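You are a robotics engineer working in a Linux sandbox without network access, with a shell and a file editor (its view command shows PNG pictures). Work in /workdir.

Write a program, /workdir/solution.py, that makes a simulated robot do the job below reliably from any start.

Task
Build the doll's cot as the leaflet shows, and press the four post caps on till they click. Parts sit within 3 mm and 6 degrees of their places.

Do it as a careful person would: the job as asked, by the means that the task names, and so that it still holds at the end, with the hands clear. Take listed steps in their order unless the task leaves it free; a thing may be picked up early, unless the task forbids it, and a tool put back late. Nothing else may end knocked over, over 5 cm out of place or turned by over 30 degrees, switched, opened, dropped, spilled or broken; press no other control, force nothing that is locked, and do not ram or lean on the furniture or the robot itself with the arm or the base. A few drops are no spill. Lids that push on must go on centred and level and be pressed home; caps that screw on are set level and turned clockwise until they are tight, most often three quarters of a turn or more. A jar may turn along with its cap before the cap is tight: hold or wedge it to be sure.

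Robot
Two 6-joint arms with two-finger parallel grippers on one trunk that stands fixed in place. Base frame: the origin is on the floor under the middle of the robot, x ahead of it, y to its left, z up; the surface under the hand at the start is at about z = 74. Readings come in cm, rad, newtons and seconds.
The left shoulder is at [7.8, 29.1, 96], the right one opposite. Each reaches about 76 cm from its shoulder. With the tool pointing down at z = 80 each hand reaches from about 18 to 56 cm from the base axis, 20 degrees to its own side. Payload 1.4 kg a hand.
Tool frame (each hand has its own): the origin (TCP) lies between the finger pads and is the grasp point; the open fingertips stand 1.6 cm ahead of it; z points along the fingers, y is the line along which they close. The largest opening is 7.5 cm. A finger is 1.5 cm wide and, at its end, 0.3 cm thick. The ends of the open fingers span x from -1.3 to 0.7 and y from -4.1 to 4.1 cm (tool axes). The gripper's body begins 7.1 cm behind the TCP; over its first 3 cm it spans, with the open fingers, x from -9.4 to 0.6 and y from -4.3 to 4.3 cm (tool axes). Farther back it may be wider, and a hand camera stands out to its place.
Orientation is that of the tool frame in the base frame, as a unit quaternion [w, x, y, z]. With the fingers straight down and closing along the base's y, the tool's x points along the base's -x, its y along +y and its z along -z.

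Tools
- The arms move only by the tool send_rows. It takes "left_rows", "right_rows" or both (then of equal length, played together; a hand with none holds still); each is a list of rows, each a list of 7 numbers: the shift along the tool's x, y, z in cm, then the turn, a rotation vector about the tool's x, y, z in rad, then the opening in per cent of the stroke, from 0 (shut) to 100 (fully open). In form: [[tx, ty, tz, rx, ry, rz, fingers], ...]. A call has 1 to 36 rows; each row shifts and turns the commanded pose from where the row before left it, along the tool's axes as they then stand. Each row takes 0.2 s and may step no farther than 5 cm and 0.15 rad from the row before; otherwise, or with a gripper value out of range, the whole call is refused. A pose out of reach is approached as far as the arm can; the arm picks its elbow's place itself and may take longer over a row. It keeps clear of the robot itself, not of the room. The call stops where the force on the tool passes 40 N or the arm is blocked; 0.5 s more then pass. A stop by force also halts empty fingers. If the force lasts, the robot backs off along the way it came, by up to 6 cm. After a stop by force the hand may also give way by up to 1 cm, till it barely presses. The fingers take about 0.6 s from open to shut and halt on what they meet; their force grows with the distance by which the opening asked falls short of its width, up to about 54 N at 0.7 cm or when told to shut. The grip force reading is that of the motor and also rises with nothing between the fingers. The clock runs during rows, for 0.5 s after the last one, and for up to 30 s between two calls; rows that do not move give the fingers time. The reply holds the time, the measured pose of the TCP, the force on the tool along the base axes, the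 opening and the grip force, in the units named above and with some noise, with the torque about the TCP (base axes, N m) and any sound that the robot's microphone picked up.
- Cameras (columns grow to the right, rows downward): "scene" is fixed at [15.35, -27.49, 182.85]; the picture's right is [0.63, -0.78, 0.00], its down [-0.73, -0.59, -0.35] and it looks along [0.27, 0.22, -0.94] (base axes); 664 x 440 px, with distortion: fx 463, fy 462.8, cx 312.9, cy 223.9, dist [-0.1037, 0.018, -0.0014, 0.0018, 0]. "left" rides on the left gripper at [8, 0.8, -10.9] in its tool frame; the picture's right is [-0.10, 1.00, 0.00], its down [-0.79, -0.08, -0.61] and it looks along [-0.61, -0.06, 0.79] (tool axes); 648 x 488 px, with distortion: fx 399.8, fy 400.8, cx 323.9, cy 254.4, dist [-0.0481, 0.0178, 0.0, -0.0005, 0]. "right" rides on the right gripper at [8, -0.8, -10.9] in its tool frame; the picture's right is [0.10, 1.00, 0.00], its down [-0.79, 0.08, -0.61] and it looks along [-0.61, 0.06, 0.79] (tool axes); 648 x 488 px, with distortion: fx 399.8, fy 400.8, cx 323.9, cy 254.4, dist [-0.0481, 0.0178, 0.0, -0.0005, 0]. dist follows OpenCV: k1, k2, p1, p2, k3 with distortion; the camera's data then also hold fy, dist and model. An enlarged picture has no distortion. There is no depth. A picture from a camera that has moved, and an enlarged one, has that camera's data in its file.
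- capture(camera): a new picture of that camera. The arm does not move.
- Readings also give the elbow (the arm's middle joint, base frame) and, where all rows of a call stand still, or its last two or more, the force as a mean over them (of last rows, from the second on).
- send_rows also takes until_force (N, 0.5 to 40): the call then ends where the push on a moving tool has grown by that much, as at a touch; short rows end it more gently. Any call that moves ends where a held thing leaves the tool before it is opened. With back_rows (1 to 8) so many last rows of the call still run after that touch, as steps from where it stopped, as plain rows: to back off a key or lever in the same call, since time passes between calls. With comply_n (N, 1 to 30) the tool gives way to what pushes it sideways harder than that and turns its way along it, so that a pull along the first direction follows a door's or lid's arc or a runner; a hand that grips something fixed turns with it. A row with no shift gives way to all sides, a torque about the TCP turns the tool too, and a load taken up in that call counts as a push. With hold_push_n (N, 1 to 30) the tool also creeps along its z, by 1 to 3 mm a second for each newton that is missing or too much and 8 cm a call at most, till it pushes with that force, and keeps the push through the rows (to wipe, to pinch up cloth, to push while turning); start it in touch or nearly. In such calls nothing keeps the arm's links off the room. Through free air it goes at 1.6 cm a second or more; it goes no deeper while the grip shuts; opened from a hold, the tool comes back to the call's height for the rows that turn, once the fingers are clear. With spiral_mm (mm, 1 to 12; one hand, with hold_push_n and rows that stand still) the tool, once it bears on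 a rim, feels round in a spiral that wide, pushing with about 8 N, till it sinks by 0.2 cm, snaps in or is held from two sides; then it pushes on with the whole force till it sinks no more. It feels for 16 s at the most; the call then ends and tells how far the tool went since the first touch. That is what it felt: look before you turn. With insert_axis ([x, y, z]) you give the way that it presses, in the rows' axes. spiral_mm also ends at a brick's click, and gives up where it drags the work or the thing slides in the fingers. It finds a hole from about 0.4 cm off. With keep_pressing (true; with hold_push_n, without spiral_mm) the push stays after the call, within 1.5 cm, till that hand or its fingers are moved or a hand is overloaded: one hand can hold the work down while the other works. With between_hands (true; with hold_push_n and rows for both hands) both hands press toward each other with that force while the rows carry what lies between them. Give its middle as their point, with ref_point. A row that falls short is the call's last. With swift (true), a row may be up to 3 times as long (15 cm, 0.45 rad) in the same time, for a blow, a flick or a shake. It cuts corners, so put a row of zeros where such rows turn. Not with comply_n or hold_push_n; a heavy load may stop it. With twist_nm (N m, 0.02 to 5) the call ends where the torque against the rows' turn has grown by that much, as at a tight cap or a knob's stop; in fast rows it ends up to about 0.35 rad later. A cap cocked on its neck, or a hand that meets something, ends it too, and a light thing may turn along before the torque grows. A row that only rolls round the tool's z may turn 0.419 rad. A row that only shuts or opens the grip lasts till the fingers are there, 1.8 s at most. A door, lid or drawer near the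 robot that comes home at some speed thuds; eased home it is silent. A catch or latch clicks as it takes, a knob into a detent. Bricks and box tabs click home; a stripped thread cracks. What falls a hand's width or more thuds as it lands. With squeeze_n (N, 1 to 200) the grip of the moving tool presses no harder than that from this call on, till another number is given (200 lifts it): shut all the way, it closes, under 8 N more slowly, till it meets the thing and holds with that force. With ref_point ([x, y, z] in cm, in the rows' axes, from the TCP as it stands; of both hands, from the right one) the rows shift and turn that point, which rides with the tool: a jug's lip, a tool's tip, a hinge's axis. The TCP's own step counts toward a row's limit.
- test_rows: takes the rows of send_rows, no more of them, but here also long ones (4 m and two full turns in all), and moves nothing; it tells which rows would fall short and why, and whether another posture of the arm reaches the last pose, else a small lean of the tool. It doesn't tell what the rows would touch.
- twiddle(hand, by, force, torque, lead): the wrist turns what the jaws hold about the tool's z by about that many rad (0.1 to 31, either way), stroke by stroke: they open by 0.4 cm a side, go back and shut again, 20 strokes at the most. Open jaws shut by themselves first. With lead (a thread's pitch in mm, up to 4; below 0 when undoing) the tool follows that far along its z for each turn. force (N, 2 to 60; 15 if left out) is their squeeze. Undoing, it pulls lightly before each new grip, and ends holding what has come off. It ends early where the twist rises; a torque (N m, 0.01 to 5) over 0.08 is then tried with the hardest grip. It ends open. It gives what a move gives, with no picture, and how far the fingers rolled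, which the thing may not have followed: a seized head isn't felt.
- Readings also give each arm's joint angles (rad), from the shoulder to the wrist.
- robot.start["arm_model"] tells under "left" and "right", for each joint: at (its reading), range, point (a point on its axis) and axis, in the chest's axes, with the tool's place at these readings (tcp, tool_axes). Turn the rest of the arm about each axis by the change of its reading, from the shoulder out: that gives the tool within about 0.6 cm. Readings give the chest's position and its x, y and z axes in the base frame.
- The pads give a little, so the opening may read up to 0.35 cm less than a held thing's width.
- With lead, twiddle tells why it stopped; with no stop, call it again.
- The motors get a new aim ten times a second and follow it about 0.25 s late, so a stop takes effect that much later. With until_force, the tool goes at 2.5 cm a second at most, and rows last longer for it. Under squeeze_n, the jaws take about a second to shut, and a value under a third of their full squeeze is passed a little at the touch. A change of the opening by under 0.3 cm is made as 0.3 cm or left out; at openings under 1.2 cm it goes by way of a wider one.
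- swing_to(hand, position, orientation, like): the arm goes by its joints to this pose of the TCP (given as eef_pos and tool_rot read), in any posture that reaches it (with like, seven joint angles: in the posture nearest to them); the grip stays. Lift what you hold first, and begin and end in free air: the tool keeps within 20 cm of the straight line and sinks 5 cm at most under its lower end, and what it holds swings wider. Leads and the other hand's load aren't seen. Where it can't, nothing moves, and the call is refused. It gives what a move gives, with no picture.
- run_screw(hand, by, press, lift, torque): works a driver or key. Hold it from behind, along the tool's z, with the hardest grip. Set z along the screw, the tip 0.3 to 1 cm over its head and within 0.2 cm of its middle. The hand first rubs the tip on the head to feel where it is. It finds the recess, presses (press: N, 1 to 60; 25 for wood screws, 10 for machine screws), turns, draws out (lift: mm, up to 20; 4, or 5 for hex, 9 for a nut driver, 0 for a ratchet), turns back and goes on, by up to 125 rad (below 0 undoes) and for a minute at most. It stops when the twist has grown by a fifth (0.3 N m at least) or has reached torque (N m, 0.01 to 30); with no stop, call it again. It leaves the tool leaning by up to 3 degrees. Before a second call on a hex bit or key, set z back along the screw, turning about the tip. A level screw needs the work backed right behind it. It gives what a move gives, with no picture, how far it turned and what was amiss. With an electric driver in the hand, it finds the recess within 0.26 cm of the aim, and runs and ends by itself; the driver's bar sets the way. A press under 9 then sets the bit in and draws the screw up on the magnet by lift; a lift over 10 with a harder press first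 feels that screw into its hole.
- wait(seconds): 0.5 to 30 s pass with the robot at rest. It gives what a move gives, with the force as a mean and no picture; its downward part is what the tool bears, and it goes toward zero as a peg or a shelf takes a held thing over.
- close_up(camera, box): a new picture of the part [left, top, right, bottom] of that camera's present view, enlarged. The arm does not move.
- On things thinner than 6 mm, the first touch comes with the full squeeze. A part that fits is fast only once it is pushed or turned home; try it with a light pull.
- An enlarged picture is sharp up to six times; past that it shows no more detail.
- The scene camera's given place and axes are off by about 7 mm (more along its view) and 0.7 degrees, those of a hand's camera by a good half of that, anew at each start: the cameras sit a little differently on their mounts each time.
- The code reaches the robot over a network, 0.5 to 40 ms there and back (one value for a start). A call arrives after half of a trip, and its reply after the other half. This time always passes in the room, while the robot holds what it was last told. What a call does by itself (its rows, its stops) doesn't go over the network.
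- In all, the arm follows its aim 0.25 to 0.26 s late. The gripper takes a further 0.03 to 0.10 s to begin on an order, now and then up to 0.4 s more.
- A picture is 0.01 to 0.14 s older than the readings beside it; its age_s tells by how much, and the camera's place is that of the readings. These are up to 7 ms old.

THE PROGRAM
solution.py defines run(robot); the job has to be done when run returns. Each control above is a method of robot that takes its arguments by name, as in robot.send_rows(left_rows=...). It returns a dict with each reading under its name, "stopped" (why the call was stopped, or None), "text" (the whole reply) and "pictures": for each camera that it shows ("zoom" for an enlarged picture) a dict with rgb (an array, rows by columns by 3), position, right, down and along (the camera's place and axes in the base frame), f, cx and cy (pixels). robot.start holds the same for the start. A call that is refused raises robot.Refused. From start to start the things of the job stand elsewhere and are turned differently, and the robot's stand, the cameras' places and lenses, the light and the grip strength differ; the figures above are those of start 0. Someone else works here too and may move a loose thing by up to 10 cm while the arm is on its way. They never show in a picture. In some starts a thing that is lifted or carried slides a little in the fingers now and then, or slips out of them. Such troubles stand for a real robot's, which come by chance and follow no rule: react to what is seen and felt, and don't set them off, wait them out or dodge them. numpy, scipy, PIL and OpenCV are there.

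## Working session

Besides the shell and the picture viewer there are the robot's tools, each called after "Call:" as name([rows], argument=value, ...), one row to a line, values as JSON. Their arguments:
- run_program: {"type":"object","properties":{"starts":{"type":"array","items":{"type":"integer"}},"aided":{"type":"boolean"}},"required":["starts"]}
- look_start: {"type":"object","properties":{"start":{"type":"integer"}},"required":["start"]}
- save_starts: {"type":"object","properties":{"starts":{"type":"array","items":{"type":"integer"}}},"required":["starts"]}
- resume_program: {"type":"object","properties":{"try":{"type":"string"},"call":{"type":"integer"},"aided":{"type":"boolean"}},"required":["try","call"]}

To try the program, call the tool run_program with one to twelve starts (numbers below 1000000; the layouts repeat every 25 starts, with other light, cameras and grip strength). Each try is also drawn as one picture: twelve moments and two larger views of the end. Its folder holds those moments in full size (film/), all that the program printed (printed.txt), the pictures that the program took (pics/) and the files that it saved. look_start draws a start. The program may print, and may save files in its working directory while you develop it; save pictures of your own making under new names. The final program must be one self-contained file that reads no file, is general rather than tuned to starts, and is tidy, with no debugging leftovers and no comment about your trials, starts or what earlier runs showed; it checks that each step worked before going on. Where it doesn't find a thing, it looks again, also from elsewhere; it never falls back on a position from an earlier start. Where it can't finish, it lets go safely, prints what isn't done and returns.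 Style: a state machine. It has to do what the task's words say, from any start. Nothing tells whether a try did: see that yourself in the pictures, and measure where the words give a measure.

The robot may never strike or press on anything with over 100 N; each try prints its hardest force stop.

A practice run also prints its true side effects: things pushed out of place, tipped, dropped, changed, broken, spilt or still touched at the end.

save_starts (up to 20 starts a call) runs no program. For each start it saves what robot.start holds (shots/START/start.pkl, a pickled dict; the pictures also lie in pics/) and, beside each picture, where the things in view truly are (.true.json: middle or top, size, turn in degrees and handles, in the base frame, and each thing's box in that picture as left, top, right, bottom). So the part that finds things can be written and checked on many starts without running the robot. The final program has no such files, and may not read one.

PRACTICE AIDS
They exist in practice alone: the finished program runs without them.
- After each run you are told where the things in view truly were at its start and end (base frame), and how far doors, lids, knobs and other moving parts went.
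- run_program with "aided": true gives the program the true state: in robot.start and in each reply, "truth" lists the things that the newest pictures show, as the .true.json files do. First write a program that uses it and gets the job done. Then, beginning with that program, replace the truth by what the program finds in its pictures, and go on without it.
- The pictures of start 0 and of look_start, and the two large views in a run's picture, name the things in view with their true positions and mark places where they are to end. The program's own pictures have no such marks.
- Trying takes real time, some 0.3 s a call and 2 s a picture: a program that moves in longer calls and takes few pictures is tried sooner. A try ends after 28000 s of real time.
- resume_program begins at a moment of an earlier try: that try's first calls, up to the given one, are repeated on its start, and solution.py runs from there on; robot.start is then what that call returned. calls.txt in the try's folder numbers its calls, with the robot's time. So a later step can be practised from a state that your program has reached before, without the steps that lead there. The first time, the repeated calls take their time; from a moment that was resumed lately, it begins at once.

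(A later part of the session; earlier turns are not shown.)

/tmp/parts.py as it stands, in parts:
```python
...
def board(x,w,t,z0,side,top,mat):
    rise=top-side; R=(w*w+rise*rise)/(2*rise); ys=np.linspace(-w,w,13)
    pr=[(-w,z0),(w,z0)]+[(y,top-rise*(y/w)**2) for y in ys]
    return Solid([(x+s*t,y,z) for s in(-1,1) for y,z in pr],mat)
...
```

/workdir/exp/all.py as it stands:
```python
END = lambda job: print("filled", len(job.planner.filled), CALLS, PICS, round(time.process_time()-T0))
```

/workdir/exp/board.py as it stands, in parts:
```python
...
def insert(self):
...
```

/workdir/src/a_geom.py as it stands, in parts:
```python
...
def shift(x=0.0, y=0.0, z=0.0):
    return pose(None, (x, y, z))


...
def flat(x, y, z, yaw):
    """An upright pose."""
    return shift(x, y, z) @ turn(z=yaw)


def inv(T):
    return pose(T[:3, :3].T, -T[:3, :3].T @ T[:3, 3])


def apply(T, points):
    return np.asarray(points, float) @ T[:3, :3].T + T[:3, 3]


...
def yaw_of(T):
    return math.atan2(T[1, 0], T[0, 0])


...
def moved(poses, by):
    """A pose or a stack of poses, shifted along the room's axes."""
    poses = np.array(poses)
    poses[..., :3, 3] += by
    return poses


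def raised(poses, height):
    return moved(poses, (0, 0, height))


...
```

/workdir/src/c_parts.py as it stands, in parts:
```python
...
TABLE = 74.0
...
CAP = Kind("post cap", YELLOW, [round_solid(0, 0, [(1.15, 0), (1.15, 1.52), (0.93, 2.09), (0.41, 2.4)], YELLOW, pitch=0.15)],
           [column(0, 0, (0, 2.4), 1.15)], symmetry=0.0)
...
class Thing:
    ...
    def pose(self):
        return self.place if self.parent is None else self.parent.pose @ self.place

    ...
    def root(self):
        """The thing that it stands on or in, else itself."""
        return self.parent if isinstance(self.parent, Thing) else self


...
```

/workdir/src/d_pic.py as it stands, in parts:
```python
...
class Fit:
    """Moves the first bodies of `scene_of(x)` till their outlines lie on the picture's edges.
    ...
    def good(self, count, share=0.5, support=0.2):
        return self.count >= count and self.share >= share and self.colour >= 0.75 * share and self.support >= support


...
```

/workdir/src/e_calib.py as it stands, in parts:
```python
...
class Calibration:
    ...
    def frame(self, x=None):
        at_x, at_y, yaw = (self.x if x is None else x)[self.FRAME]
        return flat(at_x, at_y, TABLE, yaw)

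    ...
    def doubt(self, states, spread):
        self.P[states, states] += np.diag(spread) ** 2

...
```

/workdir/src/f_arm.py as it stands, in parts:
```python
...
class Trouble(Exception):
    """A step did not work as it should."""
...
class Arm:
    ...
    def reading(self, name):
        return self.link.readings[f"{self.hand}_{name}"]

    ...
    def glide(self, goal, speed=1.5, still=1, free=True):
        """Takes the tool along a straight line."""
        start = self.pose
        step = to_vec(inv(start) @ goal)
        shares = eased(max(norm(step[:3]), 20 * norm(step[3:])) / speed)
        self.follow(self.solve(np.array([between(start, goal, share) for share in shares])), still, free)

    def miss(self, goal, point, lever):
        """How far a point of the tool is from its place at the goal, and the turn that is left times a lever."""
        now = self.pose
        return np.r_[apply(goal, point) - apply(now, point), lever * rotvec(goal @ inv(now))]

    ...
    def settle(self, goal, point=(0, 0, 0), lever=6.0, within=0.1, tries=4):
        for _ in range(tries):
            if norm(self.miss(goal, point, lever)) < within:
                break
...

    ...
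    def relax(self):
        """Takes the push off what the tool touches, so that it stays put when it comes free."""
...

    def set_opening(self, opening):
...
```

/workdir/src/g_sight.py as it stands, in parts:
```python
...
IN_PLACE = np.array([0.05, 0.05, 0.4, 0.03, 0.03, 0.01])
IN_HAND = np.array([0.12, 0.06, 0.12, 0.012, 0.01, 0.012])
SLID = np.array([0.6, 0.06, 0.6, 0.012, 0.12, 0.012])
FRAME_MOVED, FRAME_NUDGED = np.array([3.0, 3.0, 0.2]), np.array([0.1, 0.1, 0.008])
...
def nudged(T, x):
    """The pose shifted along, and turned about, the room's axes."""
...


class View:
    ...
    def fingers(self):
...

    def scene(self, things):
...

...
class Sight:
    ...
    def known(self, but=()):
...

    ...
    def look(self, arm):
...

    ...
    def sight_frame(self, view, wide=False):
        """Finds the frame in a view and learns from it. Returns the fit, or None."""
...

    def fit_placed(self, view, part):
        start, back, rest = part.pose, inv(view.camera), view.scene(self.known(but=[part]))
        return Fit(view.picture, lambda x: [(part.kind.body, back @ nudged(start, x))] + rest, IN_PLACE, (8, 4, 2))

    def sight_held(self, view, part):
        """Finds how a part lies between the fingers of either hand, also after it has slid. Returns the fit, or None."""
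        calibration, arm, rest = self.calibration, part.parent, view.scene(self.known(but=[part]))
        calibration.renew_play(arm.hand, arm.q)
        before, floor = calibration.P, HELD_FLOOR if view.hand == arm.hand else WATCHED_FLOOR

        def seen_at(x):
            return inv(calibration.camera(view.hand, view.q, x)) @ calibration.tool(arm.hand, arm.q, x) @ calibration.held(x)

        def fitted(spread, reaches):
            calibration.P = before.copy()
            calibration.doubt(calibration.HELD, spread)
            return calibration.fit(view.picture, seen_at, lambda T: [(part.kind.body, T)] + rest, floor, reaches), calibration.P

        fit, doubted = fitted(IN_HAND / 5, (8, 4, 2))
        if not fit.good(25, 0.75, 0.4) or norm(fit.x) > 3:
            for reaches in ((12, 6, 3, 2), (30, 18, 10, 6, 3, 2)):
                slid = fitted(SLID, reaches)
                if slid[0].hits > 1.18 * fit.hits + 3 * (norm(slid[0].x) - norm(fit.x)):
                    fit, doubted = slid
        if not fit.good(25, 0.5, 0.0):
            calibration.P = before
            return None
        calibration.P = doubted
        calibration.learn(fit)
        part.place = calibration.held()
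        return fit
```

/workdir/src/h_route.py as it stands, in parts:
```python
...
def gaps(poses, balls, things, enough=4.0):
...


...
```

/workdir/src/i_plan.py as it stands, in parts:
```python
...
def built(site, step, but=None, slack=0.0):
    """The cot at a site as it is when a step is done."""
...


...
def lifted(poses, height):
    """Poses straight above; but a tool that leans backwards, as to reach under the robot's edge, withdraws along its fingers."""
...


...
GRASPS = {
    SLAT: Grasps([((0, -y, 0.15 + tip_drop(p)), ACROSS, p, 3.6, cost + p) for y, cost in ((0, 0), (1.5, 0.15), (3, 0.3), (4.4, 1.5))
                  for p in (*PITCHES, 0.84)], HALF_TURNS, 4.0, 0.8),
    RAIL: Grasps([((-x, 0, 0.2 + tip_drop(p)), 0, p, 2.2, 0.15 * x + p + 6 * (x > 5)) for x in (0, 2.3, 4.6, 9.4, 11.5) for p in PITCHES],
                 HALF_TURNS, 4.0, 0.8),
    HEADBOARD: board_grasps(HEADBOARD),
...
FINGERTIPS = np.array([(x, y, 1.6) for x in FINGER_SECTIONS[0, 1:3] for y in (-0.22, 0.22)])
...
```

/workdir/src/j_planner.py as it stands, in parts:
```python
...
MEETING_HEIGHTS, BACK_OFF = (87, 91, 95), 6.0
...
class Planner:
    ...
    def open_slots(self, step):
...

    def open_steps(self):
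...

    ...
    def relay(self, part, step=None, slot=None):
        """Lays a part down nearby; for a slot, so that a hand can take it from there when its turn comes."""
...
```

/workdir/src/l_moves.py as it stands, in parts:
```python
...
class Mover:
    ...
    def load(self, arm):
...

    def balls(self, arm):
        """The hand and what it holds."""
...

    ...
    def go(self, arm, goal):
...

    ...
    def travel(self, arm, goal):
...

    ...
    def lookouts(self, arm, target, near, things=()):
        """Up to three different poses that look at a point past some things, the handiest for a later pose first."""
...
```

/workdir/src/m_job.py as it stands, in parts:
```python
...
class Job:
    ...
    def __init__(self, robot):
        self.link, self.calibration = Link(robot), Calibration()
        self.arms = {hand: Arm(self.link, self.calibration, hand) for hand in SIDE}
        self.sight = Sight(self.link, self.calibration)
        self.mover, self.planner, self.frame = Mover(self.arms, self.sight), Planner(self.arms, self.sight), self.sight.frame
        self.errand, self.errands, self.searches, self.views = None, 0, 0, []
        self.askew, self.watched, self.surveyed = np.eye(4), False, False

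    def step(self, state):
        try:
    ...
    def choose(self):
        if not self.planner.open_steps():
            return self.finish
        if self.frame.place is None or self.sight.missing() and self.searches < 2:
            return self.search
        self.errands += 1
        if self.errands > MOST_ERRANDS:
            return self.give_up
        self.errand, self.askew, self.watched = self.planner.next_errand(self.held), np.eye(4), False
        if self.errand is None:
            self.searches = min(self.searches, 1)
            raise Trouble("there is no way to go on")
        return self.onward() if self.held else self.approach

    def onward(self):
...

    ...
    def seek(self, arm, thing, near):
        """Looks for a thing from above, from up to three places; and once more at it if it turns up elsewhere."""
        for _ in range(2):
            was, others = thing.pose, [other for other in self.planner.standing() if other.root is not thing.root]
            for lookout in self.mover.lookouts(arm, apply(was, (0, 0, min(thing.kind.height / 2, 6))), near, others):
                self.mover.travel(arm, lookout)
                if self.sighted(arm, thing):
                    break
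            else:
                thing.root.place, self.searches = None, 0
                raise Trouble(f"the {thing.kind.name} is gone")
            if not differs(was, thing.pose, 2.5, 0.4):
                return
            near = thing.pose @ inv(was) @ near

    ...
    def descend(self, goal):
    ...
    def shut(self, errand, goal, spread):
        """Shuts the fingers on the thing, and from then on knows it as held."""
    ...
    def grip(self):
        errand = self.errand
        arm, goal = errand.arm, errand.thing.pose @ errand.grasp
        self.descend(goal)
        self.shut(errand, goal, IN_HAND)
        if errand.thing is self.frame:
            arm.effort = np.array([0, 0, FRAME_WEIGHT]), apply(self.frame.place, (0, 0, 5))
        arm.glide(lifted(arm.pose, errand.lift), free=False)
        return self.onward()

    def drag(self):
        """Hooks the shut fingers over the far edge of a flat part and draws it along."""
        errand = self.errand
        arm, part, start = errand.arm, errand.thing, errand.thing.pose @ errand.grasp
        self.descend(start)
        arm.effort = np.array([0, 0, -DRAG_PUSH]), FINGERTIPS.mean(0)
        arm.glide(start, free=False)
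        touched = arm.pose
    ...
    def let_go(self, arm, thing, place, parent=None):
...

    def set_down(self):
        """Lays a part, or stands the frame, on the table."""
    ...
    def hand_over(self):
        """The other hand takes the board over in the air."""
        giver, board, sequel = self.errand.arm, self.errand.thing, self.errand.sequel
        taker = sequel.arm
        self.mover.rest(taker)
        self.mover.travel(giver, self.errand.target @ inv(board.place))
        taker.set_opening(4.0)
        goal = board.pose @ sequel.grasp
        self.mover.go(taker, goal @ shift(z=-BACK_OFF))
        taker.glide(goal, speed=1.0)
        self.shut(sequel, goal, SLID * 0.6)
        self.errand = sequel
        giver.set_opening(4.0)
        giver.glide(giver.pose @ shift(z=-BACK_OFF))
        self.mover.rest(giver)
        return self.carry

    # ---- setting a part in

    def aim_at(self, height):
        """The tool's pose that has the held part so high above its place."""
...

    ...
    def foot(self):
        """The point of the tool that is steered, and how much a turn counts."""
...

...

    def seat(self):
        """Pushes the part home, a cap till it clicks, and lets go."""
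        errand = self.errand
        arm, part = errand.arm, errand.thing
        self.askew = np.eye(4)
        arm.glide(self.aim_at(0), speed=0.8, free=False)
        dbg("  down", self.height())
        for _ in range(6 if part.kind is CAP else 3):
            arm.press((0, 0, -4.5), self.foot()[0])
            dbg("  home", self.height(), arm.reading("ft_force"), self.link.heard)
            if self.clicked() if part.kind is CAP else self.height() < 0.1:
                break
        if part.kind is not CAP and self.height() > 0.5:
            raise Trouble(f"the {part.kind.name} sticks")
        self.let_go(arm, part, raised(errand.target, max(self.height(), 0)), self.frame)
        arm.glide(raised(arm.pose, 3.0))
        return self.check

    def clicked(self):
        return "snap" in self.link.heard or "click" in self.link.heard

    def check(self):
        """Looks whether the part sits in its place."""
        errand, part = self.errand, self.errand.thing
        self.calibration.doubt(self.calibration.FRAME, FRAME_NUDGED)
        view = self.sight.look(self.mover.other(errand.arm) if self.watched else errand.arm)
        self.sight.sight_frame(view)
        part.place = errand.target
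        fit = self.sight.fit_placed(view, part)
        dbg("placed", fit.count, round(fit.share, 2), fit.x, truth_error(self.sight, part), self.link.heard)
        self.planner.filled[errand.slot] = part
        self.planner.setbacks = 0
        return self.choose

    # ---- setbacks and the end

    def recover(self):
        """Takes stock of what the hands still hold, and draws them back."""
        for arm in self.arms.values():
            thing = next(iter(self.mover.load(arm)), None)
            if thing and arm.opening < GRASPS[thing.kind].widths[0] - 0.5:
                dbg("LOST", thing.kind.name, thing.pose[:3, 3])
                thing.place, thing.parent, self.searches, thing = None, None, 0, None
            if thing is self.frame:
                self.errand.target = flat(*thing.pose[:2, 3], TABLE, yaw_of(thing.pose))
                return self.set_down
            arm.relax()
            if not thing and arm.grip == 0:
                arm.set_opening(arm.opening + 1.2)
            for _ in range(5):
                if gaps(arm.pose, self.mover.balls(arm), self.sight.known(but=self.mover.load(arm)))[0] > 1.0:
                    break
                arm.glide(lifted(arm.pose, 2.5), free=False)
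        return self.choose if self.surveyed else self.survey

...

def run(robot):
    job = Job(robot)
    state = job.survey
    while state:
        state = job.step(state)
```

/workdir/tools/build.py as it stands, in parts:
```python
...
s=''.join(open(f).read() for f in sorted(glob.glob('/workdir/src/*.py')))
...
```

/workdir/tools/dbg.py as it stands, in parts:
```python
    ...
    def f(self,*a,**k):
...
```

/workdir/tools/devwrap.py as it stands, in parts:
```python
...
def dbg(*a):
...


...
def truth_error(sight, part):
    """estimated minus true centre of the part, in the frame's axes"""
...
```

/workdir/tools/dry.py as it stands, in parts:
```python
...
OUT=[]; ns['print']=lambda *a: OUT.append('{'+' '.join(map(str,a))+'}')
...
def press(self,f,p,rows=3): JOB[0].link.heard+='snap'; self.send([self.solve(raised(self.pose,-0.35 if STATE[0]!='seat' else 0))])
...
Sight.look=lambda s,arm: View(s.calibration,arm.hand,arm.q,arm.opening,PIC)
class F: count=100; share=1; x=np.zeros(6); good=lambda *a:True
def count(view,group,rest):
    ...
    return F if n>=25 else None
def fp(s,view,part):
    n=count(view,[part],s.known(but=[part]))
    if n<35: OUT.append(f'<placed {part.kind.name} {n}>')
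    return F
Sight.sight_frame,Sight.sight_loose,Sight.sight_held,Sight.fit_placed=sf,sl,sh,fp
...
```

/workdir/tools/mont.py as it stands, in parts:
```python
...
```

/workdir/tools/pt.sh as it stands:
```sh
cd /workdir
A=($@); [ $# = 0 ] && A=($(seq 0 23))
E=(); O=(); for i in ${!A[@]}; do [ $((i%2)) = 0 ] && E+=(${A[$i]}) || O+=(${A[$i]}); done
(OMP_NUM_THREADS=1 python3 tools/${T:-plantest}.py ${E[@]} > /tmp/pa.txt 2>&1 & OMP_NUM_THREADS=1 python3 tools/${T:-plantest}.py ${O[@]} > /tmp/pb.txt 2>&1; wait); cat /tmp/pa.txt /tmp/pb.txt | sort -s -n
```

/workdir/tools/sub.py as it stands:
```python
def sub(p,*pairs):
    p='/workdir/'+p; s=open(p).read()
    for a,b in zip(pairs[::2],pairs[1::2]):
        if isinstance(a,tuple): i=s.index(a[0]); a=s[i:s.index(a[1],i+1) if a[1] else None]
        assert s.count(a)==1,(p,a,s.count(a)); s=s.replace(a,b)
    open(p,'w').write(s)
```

Call:
run_program(starts=[0,21,9,18], aided=true)

```text
start 0: the program ran to its end; ended at 657 s after 453 calls; force stops 0; side effects: none; picture: runs/026_start0/film.png
truly, at the start (base frame, cm): cot frame middle [44.6, -11.2, 82.0], turned -93.0 degrees; bed slat middle [55.6, -32.3, 74.5], turned -122.0 degrees; bed slat middle [30.4, -31.4, 74.5], turned -132.0 degrees; bed slat middle [70.0, -45.5, 74.5], turned -161.0 degrees; headboard middle [57.3, 23.2, 80.2], turned -55.0 degrees; footboard middle [61.7, 17.0, 78.7], turned -55.0 degrees; cot spindle middle [33.5, 26.5, 80.6], turned 166.0 degrees; cot spindle middle [32.4, 22.2, 80.6], turned 166.0 degrees; cot spindle middle [31.3, 17.8, 80.6], turned 166.0 degrees; cot spindle middle [30.2, 13.4, 80.6], turned 166.0 degrees; cot spindle middle [38.3, 25.3, 80.6], turned 166.0 degrees; cot spindle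 middle [37.2, 21.0, 80.6], turned 166.0 degrees; cot spindle middle [36.1, 16.6, 80.6], turned 166.0 degrees; cot spindle middle [35.1, 12.2, 80.6], turned 166.0 degrees; top rail middle [38.2, -39.8, 74.7], turned -90.0 degrees; top rail middle [43.4, -44.4, 74.7], turned -96.0 degrees
truly, at the end (base frame, cm): cot frame middle [40.4, -8.2, 82.0], turned -75.0 degrees; bed slat middle [42.2, -14.7, 78.3], turned -75.0 degrees; bed slat middle [38.7, -1.6, 78.3], turned -75.0 degrees; bed slat middle [40.3, -8.1, 78.3], turned -75.0 degrees; footboard middle [37.2, 3.3, 82.9], turned -75.0 degrees; cot spindle middle [32.4, 22.2, 80.6], turned 166.0 degrees; cot spindle middle [31.3, 17.8, 80.6], turned 166.0 degrees; cot spindle middle [30.2, 13.4, 80.6], turned 166.0 degrees; cot spindle middle [38.3, 25.3, 80.6], turned 166.0 degrees; cot spindle middle [37.2, 21.0, 80.6], turned 166.0 degrees; cot spindle middle [36.1, 16.6, 80.6], turned 166.0 degrees; cot spindle middle [35.1, 12.2, 80.6], turned 166.0 degrees; top rail middle [38.2, -39.8, 74.7], turned -90.0 degrees; top rail middle [43.4, -44.4, 74.7], turned -96.0 degrees; post cap middle [27.5, -13.9, 75.2], turned -106.0 degrees; post cap middle [59.4, -15.5, 75.2], turned -17.0 degrees
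filled 5 [453] [104] 46

start 21: the program ran to its end; ended at 819 s after 537 calls; force stops 0; side effects: none; picture: runs/026_start21/film.png
truly, at the start (base frame, cm): cot frame middle [50.1, -13.6, 82.0], turned -152.0 degrees; bed slat middle [56.8, -64.4, 74.5], turned -76.0 degrees; bed slat middle [49.0, -33.4, 74.5], turned -109.0 degrees; bed slat middle [57.8, -41.4, 74.5], turned -86.0 degrees; headboard middle [67.4, 13.3, 80.2], turned -97.0 degrees; footboard middle [66.5, 5.7, 78.7], turned -97.0 degrees; cot spindle middle [40.0, 17.7, 80.6], turned -160.0 degrees; cot spindle middle [41.5, 13.5, 80.6], turned -160.0 degrees; cot spindle middle [43.0, 9.2, 80.6], turned -160.0 degrees; cot spindle middle [44.5, 5.0, 80.6], turned -160.0 degrees; cot spindle middle [44.7, 19.4, 80.6], turned -160.0 degrees; cot spindle middle [46.2, 15.1, 80.6], turned -160.0 degrees; cot spindle middle [47.7, 10.9, 80.6], turned -160.0 degrees; cot spindle middle [49.2, 6.7, 80.6], turned -160.0 degrees; top rail middle [69.5, -48.8, 74.7], turned -87.0 degrees; top rail middle [45.8, -58.4, 74.7], turned 85.0 degrees
truly, at the end (base frame, cm): cot frame middle [41.2, -15.4, 82.0], turned -92.0 degrees; bed slat middle [41.4, -8.6, 78.3], turned -92.0 degrees; bed slat middle [41.3, -15.4, 78.3], turned -92.0 degrees; bed slat middle [40.9, -22.2, 78.3], turned -93.0 degrees; headboard middle [40.7, -27.3, 84.4], turned 88.0 degrees; footboard middle [41.7, -3.5, 82.9], turned -93.0 degrees; cot spindle middle [40.0, 17.7, 80.6], turned -160.0 degrees; cot spindle middle [41.5, 13.5, 80.6], turned -160.0 degrees; cot spindle middle [43.0, 9.2, 80.6], turned -160.0 degrees; cot spindle middle [44.5, 5.0, 80.6], turned -160.0 degrees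; cot spindle middle [44.7, 19.4, 80.6], turned -160.0 degrees; cot spindle middle [46.2, 15.1, 80.6], turned -160.0 degrees; cot spindle middle [47.7, 10.9, 80.6], turned -160.0 degrees; cot spindle middle [49.2, 6.7, 80.6], turned -160.0 degrees; top rail middle [58.3, -41.4, 74.7], turned -87.0 degrees; top rail middle [45.8, -58.4, 74.7], turned 85.0 degrees
filled 5 [537] [117] 68

start 9: the program ran to its end; ended at 516 s after 329 calls; force stops 0; side effects: none; picture: runs/026_start9/film.png
truly, at the start (base frame, cm): cot frame middle [43.0, -3.6, 82.0], turned -82.0 degrees; bed slat middle [48.6, -28.9, 74.5], turned 90.0 degrees; bed slat middle [54.5, -39.6, 74.5], turned -18.0 degrees; bed slat middle [62.4, -51.3, 74.5], turned -90.0 degrees; headboard middle [62.3, 26.8, 80.2], turned -124.0 degrees; footboard middle [58.1, 20.5, 78.7], turned -124.0 degrees; cot spindle middle [31.0, 36.2, 80.6], turned -161.0 degrees; cot spindle middle [32.4, 31.9, 80.6], turned -161.0 degrees; cot spindle middle [33.9, 27.7, 80.6], turned -161.0 degrees; cot spindle middle [35.3, 23.4, 80.6], turned -161.0 degrees; cot spindle middle [35.7, 37.8, 80.6], turned -161.0 degrees; cot spindle middle [37.2, 33.5, 80.6], turned -161.0 degrees; cot spindle middle [38.6, 29.3, 80.6], turned -161.0 degrees; cot spindle middle [40.1, 25.0, 80.6], turned -161.0 degrees; top rail middle [38.0, -34.5, 74.7], turned -90.0 degrees; top rail middle [28.7, -22.7, 74.7], turned -92.0 degrees
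truly, at the end (base frame, cm): cot frame middle [43.0, -3.6, 82.0], turned -82.0 degrees; bed slat middle [42.0, 3.1, 78.3], turned 98.0 degrees; bed slat middle [43.8, -10.4, 78.3], turned -82.0 degrees; bed slat middle [42.9, -3.7, 78.3], turned -82.0 degrees; footboard middle [41.3, 8.2, 82.9], turned -82.0 degrees; cot spindle middle [32.4, 31.9, 80.6], turned -161.0 degrees; cot spindle middle [33.9, 27.7, 80.6], turned -161.0 degrees; cot spindle middle [35.3, 23.4, 80.6], turned -161.0 degrees; cot spindle middle [35.7, 37.8, 80.6], turned -161.0 degrees; cot spindle middle [37.2, 33.5, 80.6], turned -161.0 degrees; cot spindle middle [40.1, 25.0, 80.6], turned -161.0 degrees; top rail middle [38.0, -34.5, 74.7], turned -90.0 degrees; top rail middle [28.7, -22.7, 74.7], turned -92.0 degrees; post cap middle [55.8, 12.7, 75.2], turned -166.0 degrees; post cap middle [58.7, 6.2, 75.2], turned 41.0 degrees; post cap middle [29.2, -4.0, 75.2], turned 60.0 degrees
filled 5 [329] [77] 38

start 18: the program ran to its end; ended at 834 s after 518 calls; force stops 0; side effects: none; picture: runs/026_start18/film.png
truly, at the start (base frame, cm): cot frame middle [59.3, -16.0, 82.0], turned 8.0 degrees; bed slat middle [62.9, -39.0, 74.5], turned -83.0 degrees; bed slat middle [75.4, -48.3, 74.5], turned 120.0 degrees; bed slat middle [64.7, -62.7, 74.5], turned 54.0 degrees; headboard middle [63.2, 12.8, 80.2], turned -58.0 degrees; footboard middle [67.3, 6.4, 78.7], turned -58.0 degrees; cot spindle middle [47.1, 18.0, 80.6], turned 166.0 degrees; cot spindle middle [46.0, 13.7, 80.6], turned 166.0 degrees; cot spindle middle [45.0, 9.3, 80.6], turned 166.0 degrees; cot spindle middle [43.9, 4.9, 80.6], turned 166.0 degrees; cot spindle middle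 [51.9, 16.9, 80.6], turned 166.0 degrees; cot spindle middle [50.9, 12.5, 80.6], turned 166.0 degrees; cot spindle middle [49.8, 8.1, 80.6], turned 166.0 degrees; cot spindle middle [48.8, 3.7, 80.6], turned 166.0 degrees; top rail middle [42.8, -61.5, 74.7], turned 97.0 degrees; top rail middle [50.6, -40.6, 74.7], turned -84.0 degrees
truly, at the end (base frame, cm): cot frame middle [50.6, -26.3, 82.0], turned 75.0 degrees; bed slat middle [48.6, -32.8, 78.3], turned -106.0 degrees; bed slat middle [50.6, -26.3, 78.3], turned 74.0 degrees; bed slat middle [52.3, -19.7, 78.3], turned 75.0 degrees; headboard middle [53.8, -14.8, 84.4], turned -105.0 degrees; footboard middle [47.4, -37.8, 82.9], turned -106.0 degrees; cot spindle middle [47.1, 18.0, 80.6], turned 166.0 degrees; cot spindle middle [46.0, 13.7, 80.6], turned 166.0 degrees; cot spindle middle [45.0, 9.3, 80.6], turned 166.0 degrees; cot spindle middle [43.9, 4.9, 80.6], turned 166.0 degrees; cot spindle middle [51.9, 16.9, 80.6], turned 166.0 degrees; cot spindle middle [50.9, 12.5, 80.6], turned 166.0 degrees; cot spindle middle [49.8, 8.1, 80.6], turned 166.0 degrees; cot spindle middle [48.8, 3.7, 80.6], turned 166.0 degrees; top rail middle [42.8, -61.5, 74.7], turned 97.0 degrees; top rail middle [52.7, -50.1, 74.7], turned -30.0 degrees
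Setback: the right arm stopped in row 5 (right hand): the held thing left the tool; the commanded pose is now the measured one.
filled 5 [518] [114] 58
```

```bash
cd /workdir; python3 tools/brief.py runs/026_*
```

```text
# runs/026_start0

50 r slat p0.75 c0.3 drag(0.2,0.1,0.01)
64 r frame p0.00 c2.7 set (0.0,0.5,0.00)
86 r slat p0.30 c3.2. P-0.47 H0.27 H0.20 H0.10 ok n82 s1.0 z-0.05 T(0.1,0.0,0.0,0)
121 r slat p0.75 c2.5... P-0.88 H-0.08 ok n80 s1.0 z-0.05 T(-0.0,-0.1,0.0,0)
167 r slat p0.30 c4.7... P-0.43... P-0.44. P-0.21.. P-0.50 H0.29 H0.18 H0.08 ok n82 s1.0 z0.01 T(-0.0,0.1,0.0,0)
265 l adboard p0.75 c10.8 HAND280 p0.65..... P-0.70/0.02 S-1.46/-0.95 C-1.47/-0.96 H-0.09 ok n75 s0.72 z0.10 T(0.0,0.0,-0.0,0)
348 l otboard p0.65 c2.1 none79.... P-0.05/0.50 C0.11/0.69... P-0.47/0.04 S-1.03/-0.67 C-0.99/-0.60 H-0.19 ok n73 s0.81 z-0.01 T(-0.0,-0.1,0.0,0) END 453
# runs/026_start18

46 r slat p0.55 c18.6 drag(-0.0,-0.4,0.03)
61 r slat p0.90 c3.4 none24 drag(-0.1,-0.3,-0.01)
79 r slat p0.84 c7.3 heldnone29 set (0.1,-0.2,0.01)
102 r slat p0.60 c23.8 desc(-0.4,0.1,-0.5) !117 the right arm stopped in row 5 (right hand): the held thing le! !118 t [ 63.723 -62.561  76.085]! SEARCH120
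123 r slat p0.60 c9.0 moved(-2.6,7.9)
128 r op rail p0.30 c2.8 set (0.2,-0.1,-0.00)
153 r ost cap p0.15 c1.6 set (0.2,-0.1,-0.00)
177 r ost cap p0.60 c2.3 set (-0.2,0.4,0.00)
201 r ost cap p0.00 c2.0 set (0.0,-0.1,0.00)
226 r frame p0.65 c6.0 set (-0.0,-0.3,-0.01)
251 r slat p0.45 c7.3... P-0.99 H-0.19 ok n82 s1.0 z-0.05 T(-0.0,-0.1,0.0,0)
295 r slat p0.84 c3.3.. P-1.01 H-0.21 ok n78 s1.0 z-0.04 T(-0.0,-0.0,0.0,0)
337 r slat p0.45 c2.4. P-0.92 H-0.15 ok n82 s1.0 z-0.07 T(-0.0,-0.0,0.0,0)
373 r adboard p1.25 c7.4.. P-0.51/0.01 S-0.93/-0.57 C-0.93/-0.54 H-0.29 ok n77 s0.91 z-0.02 T(-0.0,-0.1,-0.0,0)
424 r otboard p0.95 c13.8.... P-0.34/0.19 C-0.28/0.27.. P-0.73/-0.28 S-1.01/-0.72 C-0.90/-0.57 H-0.09 ok n70 s0.56 z0.05 T(0.0,-0.1,0.0,0) END 518
# runs/026_start21

46 r op rail p0.75 c18.8 drag(0.1,-0.5,0.02)
62 r frame p0.45 c4.2 set (-0.2,0.3,-0.01)
84 r slat p0.45 c2.4. P-0.84 H-0.10 ok n82 s1.0 z-0.06 T(0.0,0.1,0.0,0)
119 r slat p0.75 c9.6 set (-0.3,-0.1,0.00)
143 r op rail p0.75 c18.5 drag(0.1,-0.1,0.02)
158 r op rail p0.75 c2.5 drag(-0.9,-0.5,-0.03)
172 r ost cap p0.30 c4.2 set (-0.0,0.1,-0.00)
196 r slat p0.30 c5.1 desc(-0.1,0.3,-0.6).. P-0.44. P-0.39. P-0.27.. P-0.28... P-0.31. P-0.95 H-0.16 ok n82 s1.0 z-0.06 T(-0.0,-0.2,0.0,0)
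320 r slat p0.00 c1.3.. P-0.92 H0.02 ok n84 s0.99 z0.01 T(-0.0,0.1,0.0,0)
362 l otboard p0.95 c7.2..... P-0.15/0.43 C-0.09/0.51... P-0.72/-0.24 S-1.04/-0.66 C-0.97/-0.57 H-0.11 ok n73 s0.47 z0.06 T(-0.0,0.1,0.0,0)
466 l adboard p0.90 c12.1 HAND483 p0.65.. P-0.75/0.01 S-1.59/-1.02 C-1.59/-1.00 H-0.10 ok n64 s0.73 z-0.02 T(0.0,-0.1,-0.0,0) END 537
# runs/026_start9

51 r slat p0.45 c2.2 moved(-0.2,3.2)
56 r slat p0.45 c2.8. P-0.23... P-0.98 H-0.13 ok n82 s1.0 z-0.08 T(0.1,-0.1,0.0,0)
114 r slat p0.75 c2.1. P-0.92 H-0.06 ok n80 s1.0 z-0.06 T(0.1,-0.1,0.0,0)
151 r slat p0.45 c2.3.. P-0.97 H-0.13 ok n82 s1.0 z-0.06 T(0.0,-0.1,0.0,0)
191 l adboard p0.90 c10.6 HAND206 p0.70... P-0.79/-0.07 S-1.37/-0.88 C-1.33/-0.85 H-0.12 ok n74 s0.86 z0.08 T(0.0,-0.1,-0.0,0)
265 l otboard p0.65 c1.5.... P-0.87/-0.37 S-1.15/-0.70 C-1.21/-0.72 H-0.17 ok n73 s0.81 z0.04 T(-0.0,-0.0,0.0,0) END 329
```

```bash
cd /workdir && sed -n '/^\[102 p.* == approach/,/^\[128 p.* == approach/p' runs/026_start18/log.txt | cut -c1-170; python3 - <<'E'
import sys; sys.path.insert(0,'/workdir/tools')
from dbg import *
fs=[f for f in sorted(glob.glob('runs/026_start18/pics/*.png'),key=lambda f:int(f.split('/')[-1].split('_')[0])) if not f.split('/')[-1].startswith('000')]
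im=[cv2.imread(fs[n-1]) for n in (31,32,33,34)]
cv2.imwrite('view/a.png',np.vstack([np.hstack(im[:2]),np.hstack(im[2:])]))
E
```

```text
[102 p30 38s] == approach right slat [ 64. -62.] to [ 61. -38.  74.] pitch 0.60 at [0.  4.4 1.7] cost 23.8
[105 p31 38s] frame in 31 right None [ 58.362 -15.738   0.152]
[105 p31 38s]   loose slat 31 n=112 0.95 0.94 0.80 x=0.5
[107 p32 38s] frame in 32 right None [ 58.362 -15.738   0.152]
[107 p32 38s]   loose slat 32 n=100 1.00 1.00 1.00 x=0.3
[107 p32 38s] change [-0.303 -0.249 -0.022  0.001  0.    -0.026]
[107 p32 38s] == grip
[110 p32 38s] descent [-0.414  0.141 -0.499  0.015  0.054 -0.012]
[113 p32 38s] grasp miss [ 0.133 -0.09   0.016 -0.038 -0.083  0.013]
[115 p32 38s] opening 3.49 3.6
[116 p32 38s] STOPPED stopped in row 5 (right hand): the held thing left the tool; the commanded pose is now the measured one
[117 p32 38s] TROUBLE the right arm stopped in row 5 (right hand): the held thing left the tool; the commanded pose is now the measured one
[117 p32 38s] == recover
[118 p32 38s] LOST slat [ 63.723 -62.561  76.085]
[120 p32 38s] == choose
[120 p32 38s] == search
[123 p33 38s] frame in 33 right 672 0.82 0.79 0.48 x=1.4 [ 58.364 -15.743   0.152]
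[123 p33 39s] == choose
[123 p33 39s] == approach right slat [ 64. -62.] to [ 61. -38.  74.] pitch 0.60 at [0.  4.4 1.7] cost 9.0
[126 p34 39s] frame in 34 right None [ 58.364 -15.743   0.152]
[126 p34 39s]   loose slat 34 n=112 0.91 0.90 0.72 x=0.6
[128 p35 39s] frame in 35 right None [ 58.364 -15.743   0.152]
[128 p35 39s]   loose slat 35 n=39 1.00 1.00 1.00 x=0.2
[128 p35 39s] change [-2.639  7.931 -0.063 -0.001  0.    -0.01 ]
[128 p35 39s] == choose
[128 p35 40s] == approach right top rail [ 50. -40.] to [ 52. -50.  74.] pitch 0.30 at [0.  0.  1.9] cost 2.8
```

View /workdir/view/a.png

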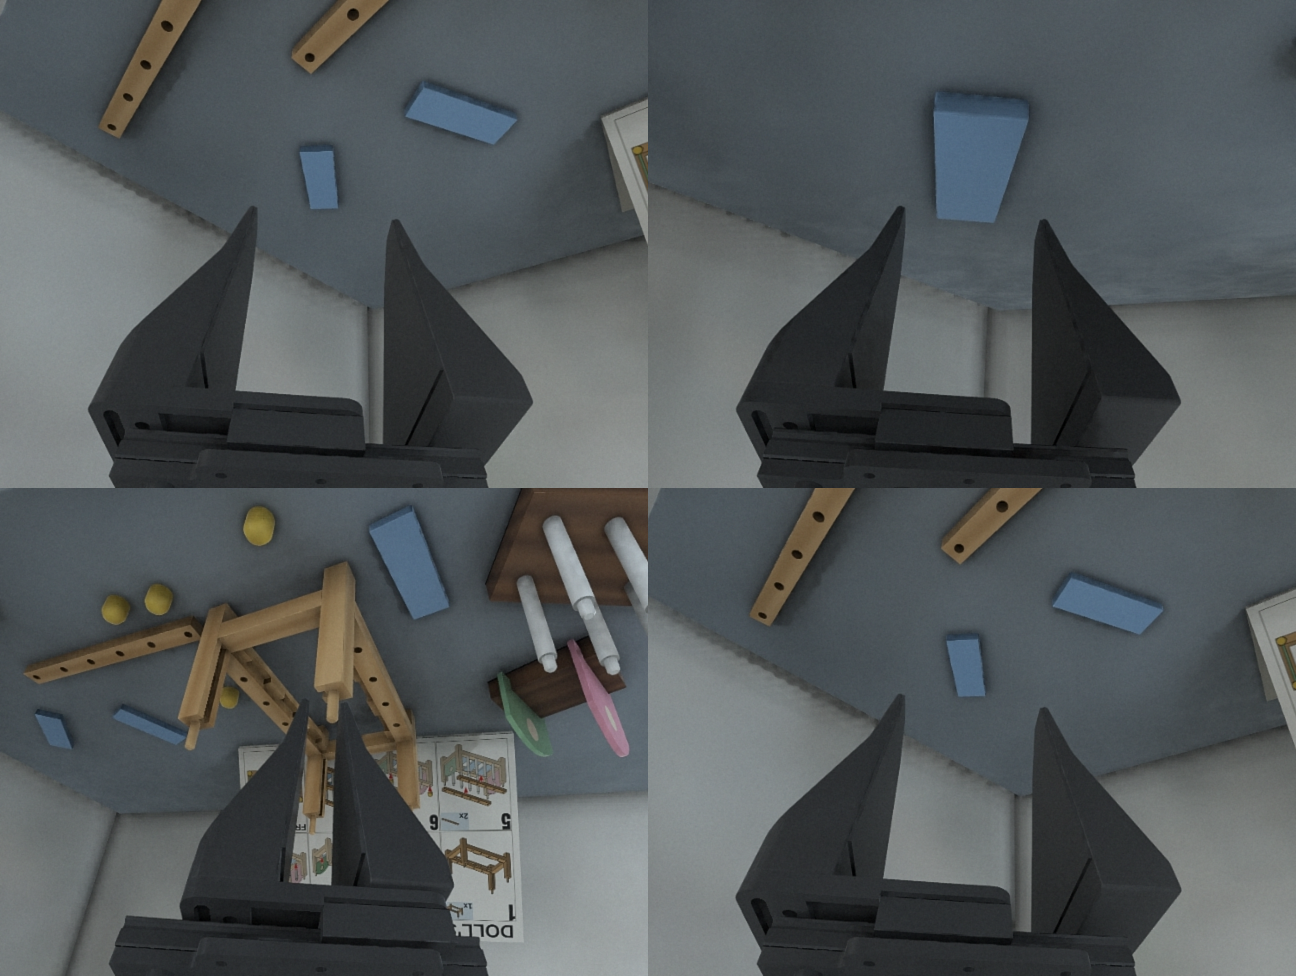

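```bash
cd /workdir && python3 - <<'E'
import sys; sys.path.insert(0,'tools')
from sub import sub
sub('src/g_sight.py',
('    def fit_placed(','    def sight_held'),'''    def fit_placed(self, view, part, askew=False):
        """Fits a part in the frame: about where it should be, or `askew` from several heights."""
        back, rest, fits = inv(view.camera), view.scene(self.known(but=[part])), []
        for height in (0, 0.6, 1.2, 2.4) if askew else (0,):
            start = raised(part.pose, height)
            fits.append(Fit(view.picture, lambda x: [(part.kind.body, back @ nudged(start, x))] + rest,
                            *((ASKEW, (16, 10, 6, 3, 2)) if askew else (IN_PLACE, (8, 4, 2)))))
            fits[-1].pose = nudged(start, fits[-1].x)
        return max(fits, key=lambda fit: fit.hits)

''',
"IN_HAND = ","ASKEW = np.array([0.3, 0.3, 0.6, 0.1, 0.1, 0.05])\nIN_HAND = ")
sub('src/m_job.py',
'''        arm.glide(lifted(arm.pose, errand.lift), free=False)
        return self.onward()
''','''        arm.glide(lifted(arm.pose, errand.lift), free=False)
        self.draw_out(arm, 0.3)
        return self.onward()

    def draw_out(self, arm, gap):
        """Lifts a hand till it and its load are clear of what they were in."""
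        for _ in range(5):
            if gaps(arm.pose, self.mover.balls(arm), self.sight.known(but=self.mover.load(arm)))[0] < gap:
                arm.glide(lifted(arm.pose, 2.5), free=False)
''',
'''        taker.glide(goal, speed=1.0)
        self.shut(sequel, goal, SLID * 0.6)
        self.errand = sequel
        giver.set_opening(4.0)
        giver.glide(giver.pose @ shift(z=-BACK_OFF))
''','''        try:
            taker.glide(goal, speed=1.0)
            self.shut(sequel, goal, SLID * 0.6)
            self.errand = sequel
        finally:
            spare = self.mover.other(board.parent)
            spare.set_opening(4.0)
            spare.glide(spare.pose @ shift(z=-BACK_OFF))
''',
('    def seat(','    # ---- setbacks'),'''    def seat(self):
        """Pushes the part home, a cap till it clicks, and lets go."""
        errand = self.errand
        arm, part = errand.arm, errand.thing
        self.askew = np.eye(4)
        arm.glide(self.aim_at(0), speed=0.8, free=False)
        dbg("  down", self.height())
        for _ in range(6 if part.kind is CAP else 3):
            arm.press((0, 0, -4.5), self.foot()[0])
            dbg("  home", self.height(), arm.reading("ft_force"), self.link.heard)
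            if self.clicked() if part.kind is CAP else self.height() < 0.1:
                break
        if part.kind is not CAP and self.height() > 0.4:
            raise Trouble(f"the {part.kind.name} sticks")
        self.let_go(arm, part, errand.target, self.frame)
        self.planner.filled[errand.slot] = part
        if part.kind is CAP and not self.clicked():
            self.loose_caps.append(errand)
        arm.glide(raised(arm.pose, 3.0))
        return self.check

    def clicked(self):
        return "snap" in self.link.heard or "click" in self.link.heard

    def press_cap(self):
        """Presses on a cap that has not clicked yet, with the tips of the shut fingers."""
        self.errand = errand = self.loose_caps[0]
        arm, top = errand.arm, apply(errand.thing.pose, (0, 0, CAP.height))
        goal = errand.thing.pose @ errand.grasp
        tips = apply(goal, FINGERTIPS)
        goal = moved(goal, top - np.r_[tips.mean(0)[:2], tips[:, 2].min()])
        self.mover.rest(self.mover.other(arm))
        self.mover.travel(arm, raised(goal, errand.lift))
        arm.set_opening(0)
        self.descend(goal)
        arm.settle(raised(goal, 0.1), FINGERTIPS.mean(0))
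        self.link.heard = ""
        for _ in range(7):
            if not self.clicked():
                arm.press((0, 0, -4.5), FINGERTIPS.mean(0))
                dbg("  tip", arm.miss(goal, FINGERTIPS.mean(0), 6), arm.reading("ft_force"))
        arm.relax()
        arm.glide(raised(arm.pose, errand.lift))
        self.silent_caps += not self.clicked()
        self.loose_caps.remove(errand)
        return self.choose

    def looks_at(self, part):
        """Views of a part in the frame: from where a hand is, then from above."""
        arm = self.errand.arm
        yield self.sight.look(self.mover.other(arm) if self.watched else arm)
        self.mover.rest(self.mover.other(arm))
        for lookout in self.mover.lookouts(arm, apply(part.pose, (0, 0, part.kind.height / 2)), arm.pose):
            self.mover.travel(arm, lookout)
            yield self.sight.look(arm)

    def check(self):
        """Looks whether the part sits in its place. If two views show it askew, or show that it is not there, the slot is open again."""
        errand, part = self.errand, self.errand.thing
        self.calibration.doubt(self.calibration.FRAME, FRAME_NUDGED)
        askew, empty = [], 0
        for view in self.looks_at(part):
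            if self.sight.sight_frame(view):
                fit, other = (self.sight.fit_placed(view, part, free) for free in BOTH_FITS)
                dbg("placed", fit.count, round(fit.share, 2), fit.x, truth_error(self.sight, part), round(fit.colour, 2), "other", other.hits, fit.hits, other.x)
                if other.good(25, 0.6, 0.0) and other.hits > 1.25 * fit.hits or fit.good(25, 0.6, 0.0) and fit.x[2] > 0.3:
                    askew.append(other.pose)
                elif fit.good(25, 0.55, 0.0):
                    break
                empty += fit.count >= 25 and max(fit.colour, other.colour) < 0.25
            if len(askew) == 2 or empty == 3:
                del self.planner.filled[errand.slot]
                self.loose_caps = [loose for loose in self.loose_caps if loose is not errand]
                if len(askew) < 2:
                    self.lose(part)
                part.place = inv(self.frame.pose) @ askew[-1]
                raise Trouble(f"the {part.kind.name} sits askew")
        self.planner.setbacks = 0
        return self.choose

''',
('    def recover(','def run('),'''    def lose(self, thing):
        thing.place, thing.parent, self.searches = None, None, 0
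        raise Trouble(f"the {thing.kind.name} is gone")

    def recover(self):
        """Takes stock of what the hands still hold, and draws them back."""
        for arm in self.arms.values():
            thing = next(iter(self.mover.load(arm)), None)
            if thing and arm.opening < GRASPS[thing.kind].widths[0] - 0.35:
                dbg("LOST", thing.kind.name, thing.pose[:3, 3])
                thing.place, thing.parent, self.searches, thing = None, None, 0, None
            if thing is self.frame:
                self.errand.target = flat(*thing.pose[:2, 3], TABLE, yaw_of(thing.pose))
                return self.set_down
            arm.relax()
            if not thing and arm.grip == 0:
                arm.set_opening(arm.opening + 1.2)
            self.draw_out(arm, 1.0)
        return self.choose if self.surveyed else self.survey

    def park(self):
        for arm in self.arms.values():
            self.mover.rest(arm)

    def finish(self):
        self.park()
        print("The cot is built." if not self.silent_caps else f"Not done: {self.silent_caps} of the caps did not click.")

    def lay_down(self):
        self.errand = self.held and self.planner.relay(self.held)
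        if self.errand:
            self.set_down()

    def give_up(self):
        """Lays down what is held, draws the hands back and says what is left to do."""
        for action in (self.lay_down, self.park):
            try:
                action()
            except Trouble as trouble:
                print(f"Setback: {trouble}.")
        left = [f"{len(self.planner.open_slots(step))} {' or '.join(kind.name for kind in step[0].kinds)}" for step in self.planner.open_steps()]
        left += [f"the click of {len(self.loose_caps) + self.silent_caps} post cap"] * bool(self.loose_caps or self.silent_caps)
        print("Not done:", ", ".join(left or ["drawing the hands back"]))


''',
'''            else:
                thing.root.place, self.searches = None, 0
                raise Trouble(f"the {thing.kind.name} is gone")
''','''            else:
                self.lose(thing.root)
''',
"        self.askew, self.watched, self.surveyed = np.eye(4), False, False\n","        self.askew, self.watched, self.surveyed = np.eye(4), False, False\n        self.loose_caps, self.silent_caps = [], 0\n",
'''        if not self.planner.open_steps():
            return self.finish''','''        if self.loose_caps:
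            return self.press_cap
        if not self.planner.open_steps():
            return self.finish''',
"for free in BOTH_FITS)","for free in (False, True))")
sub('tools/dry.py',"def fp(s,view,part):\n    n=count(view,[part],s.known(but=[part]))\n    if n<35: OUT.append(f'<placed {part.kind.name} {n}>')\n    return F",
"def fp(s,view,part,askew=False):\n    n=count(view,[part],s.known(but=[part]))\n    if n<25: OUT.append(f'<placed {part.kind.name} {n}>')\n    f=F(); f.count=n; f.good=lambda *a:n>=25\n    return f",
"class F: count=100;","class F: hits=colour=count=100;")
E
python3 tools/build.py exp/all.py; T=dry bash tools/pt.sh 0 1
```

```text
0: drag:slat set_:rame t t t hand:oard d d e e e <held spindle enter 30> e <placed spindle 15> e e e e <frame carry 62> l l <frame carry 89> <frame enter 95> p p p p {The cot is built.} [3802, 547] 28s
1: drag:slat set_:rame t t t hand:oard d d e e e e e e e e <frame carry 76> l l <frame carry 89> <frame enter 95> p <frame carry 82> <frame enter 92> p p p {The cot is built.} [3611, 543] 24s
```

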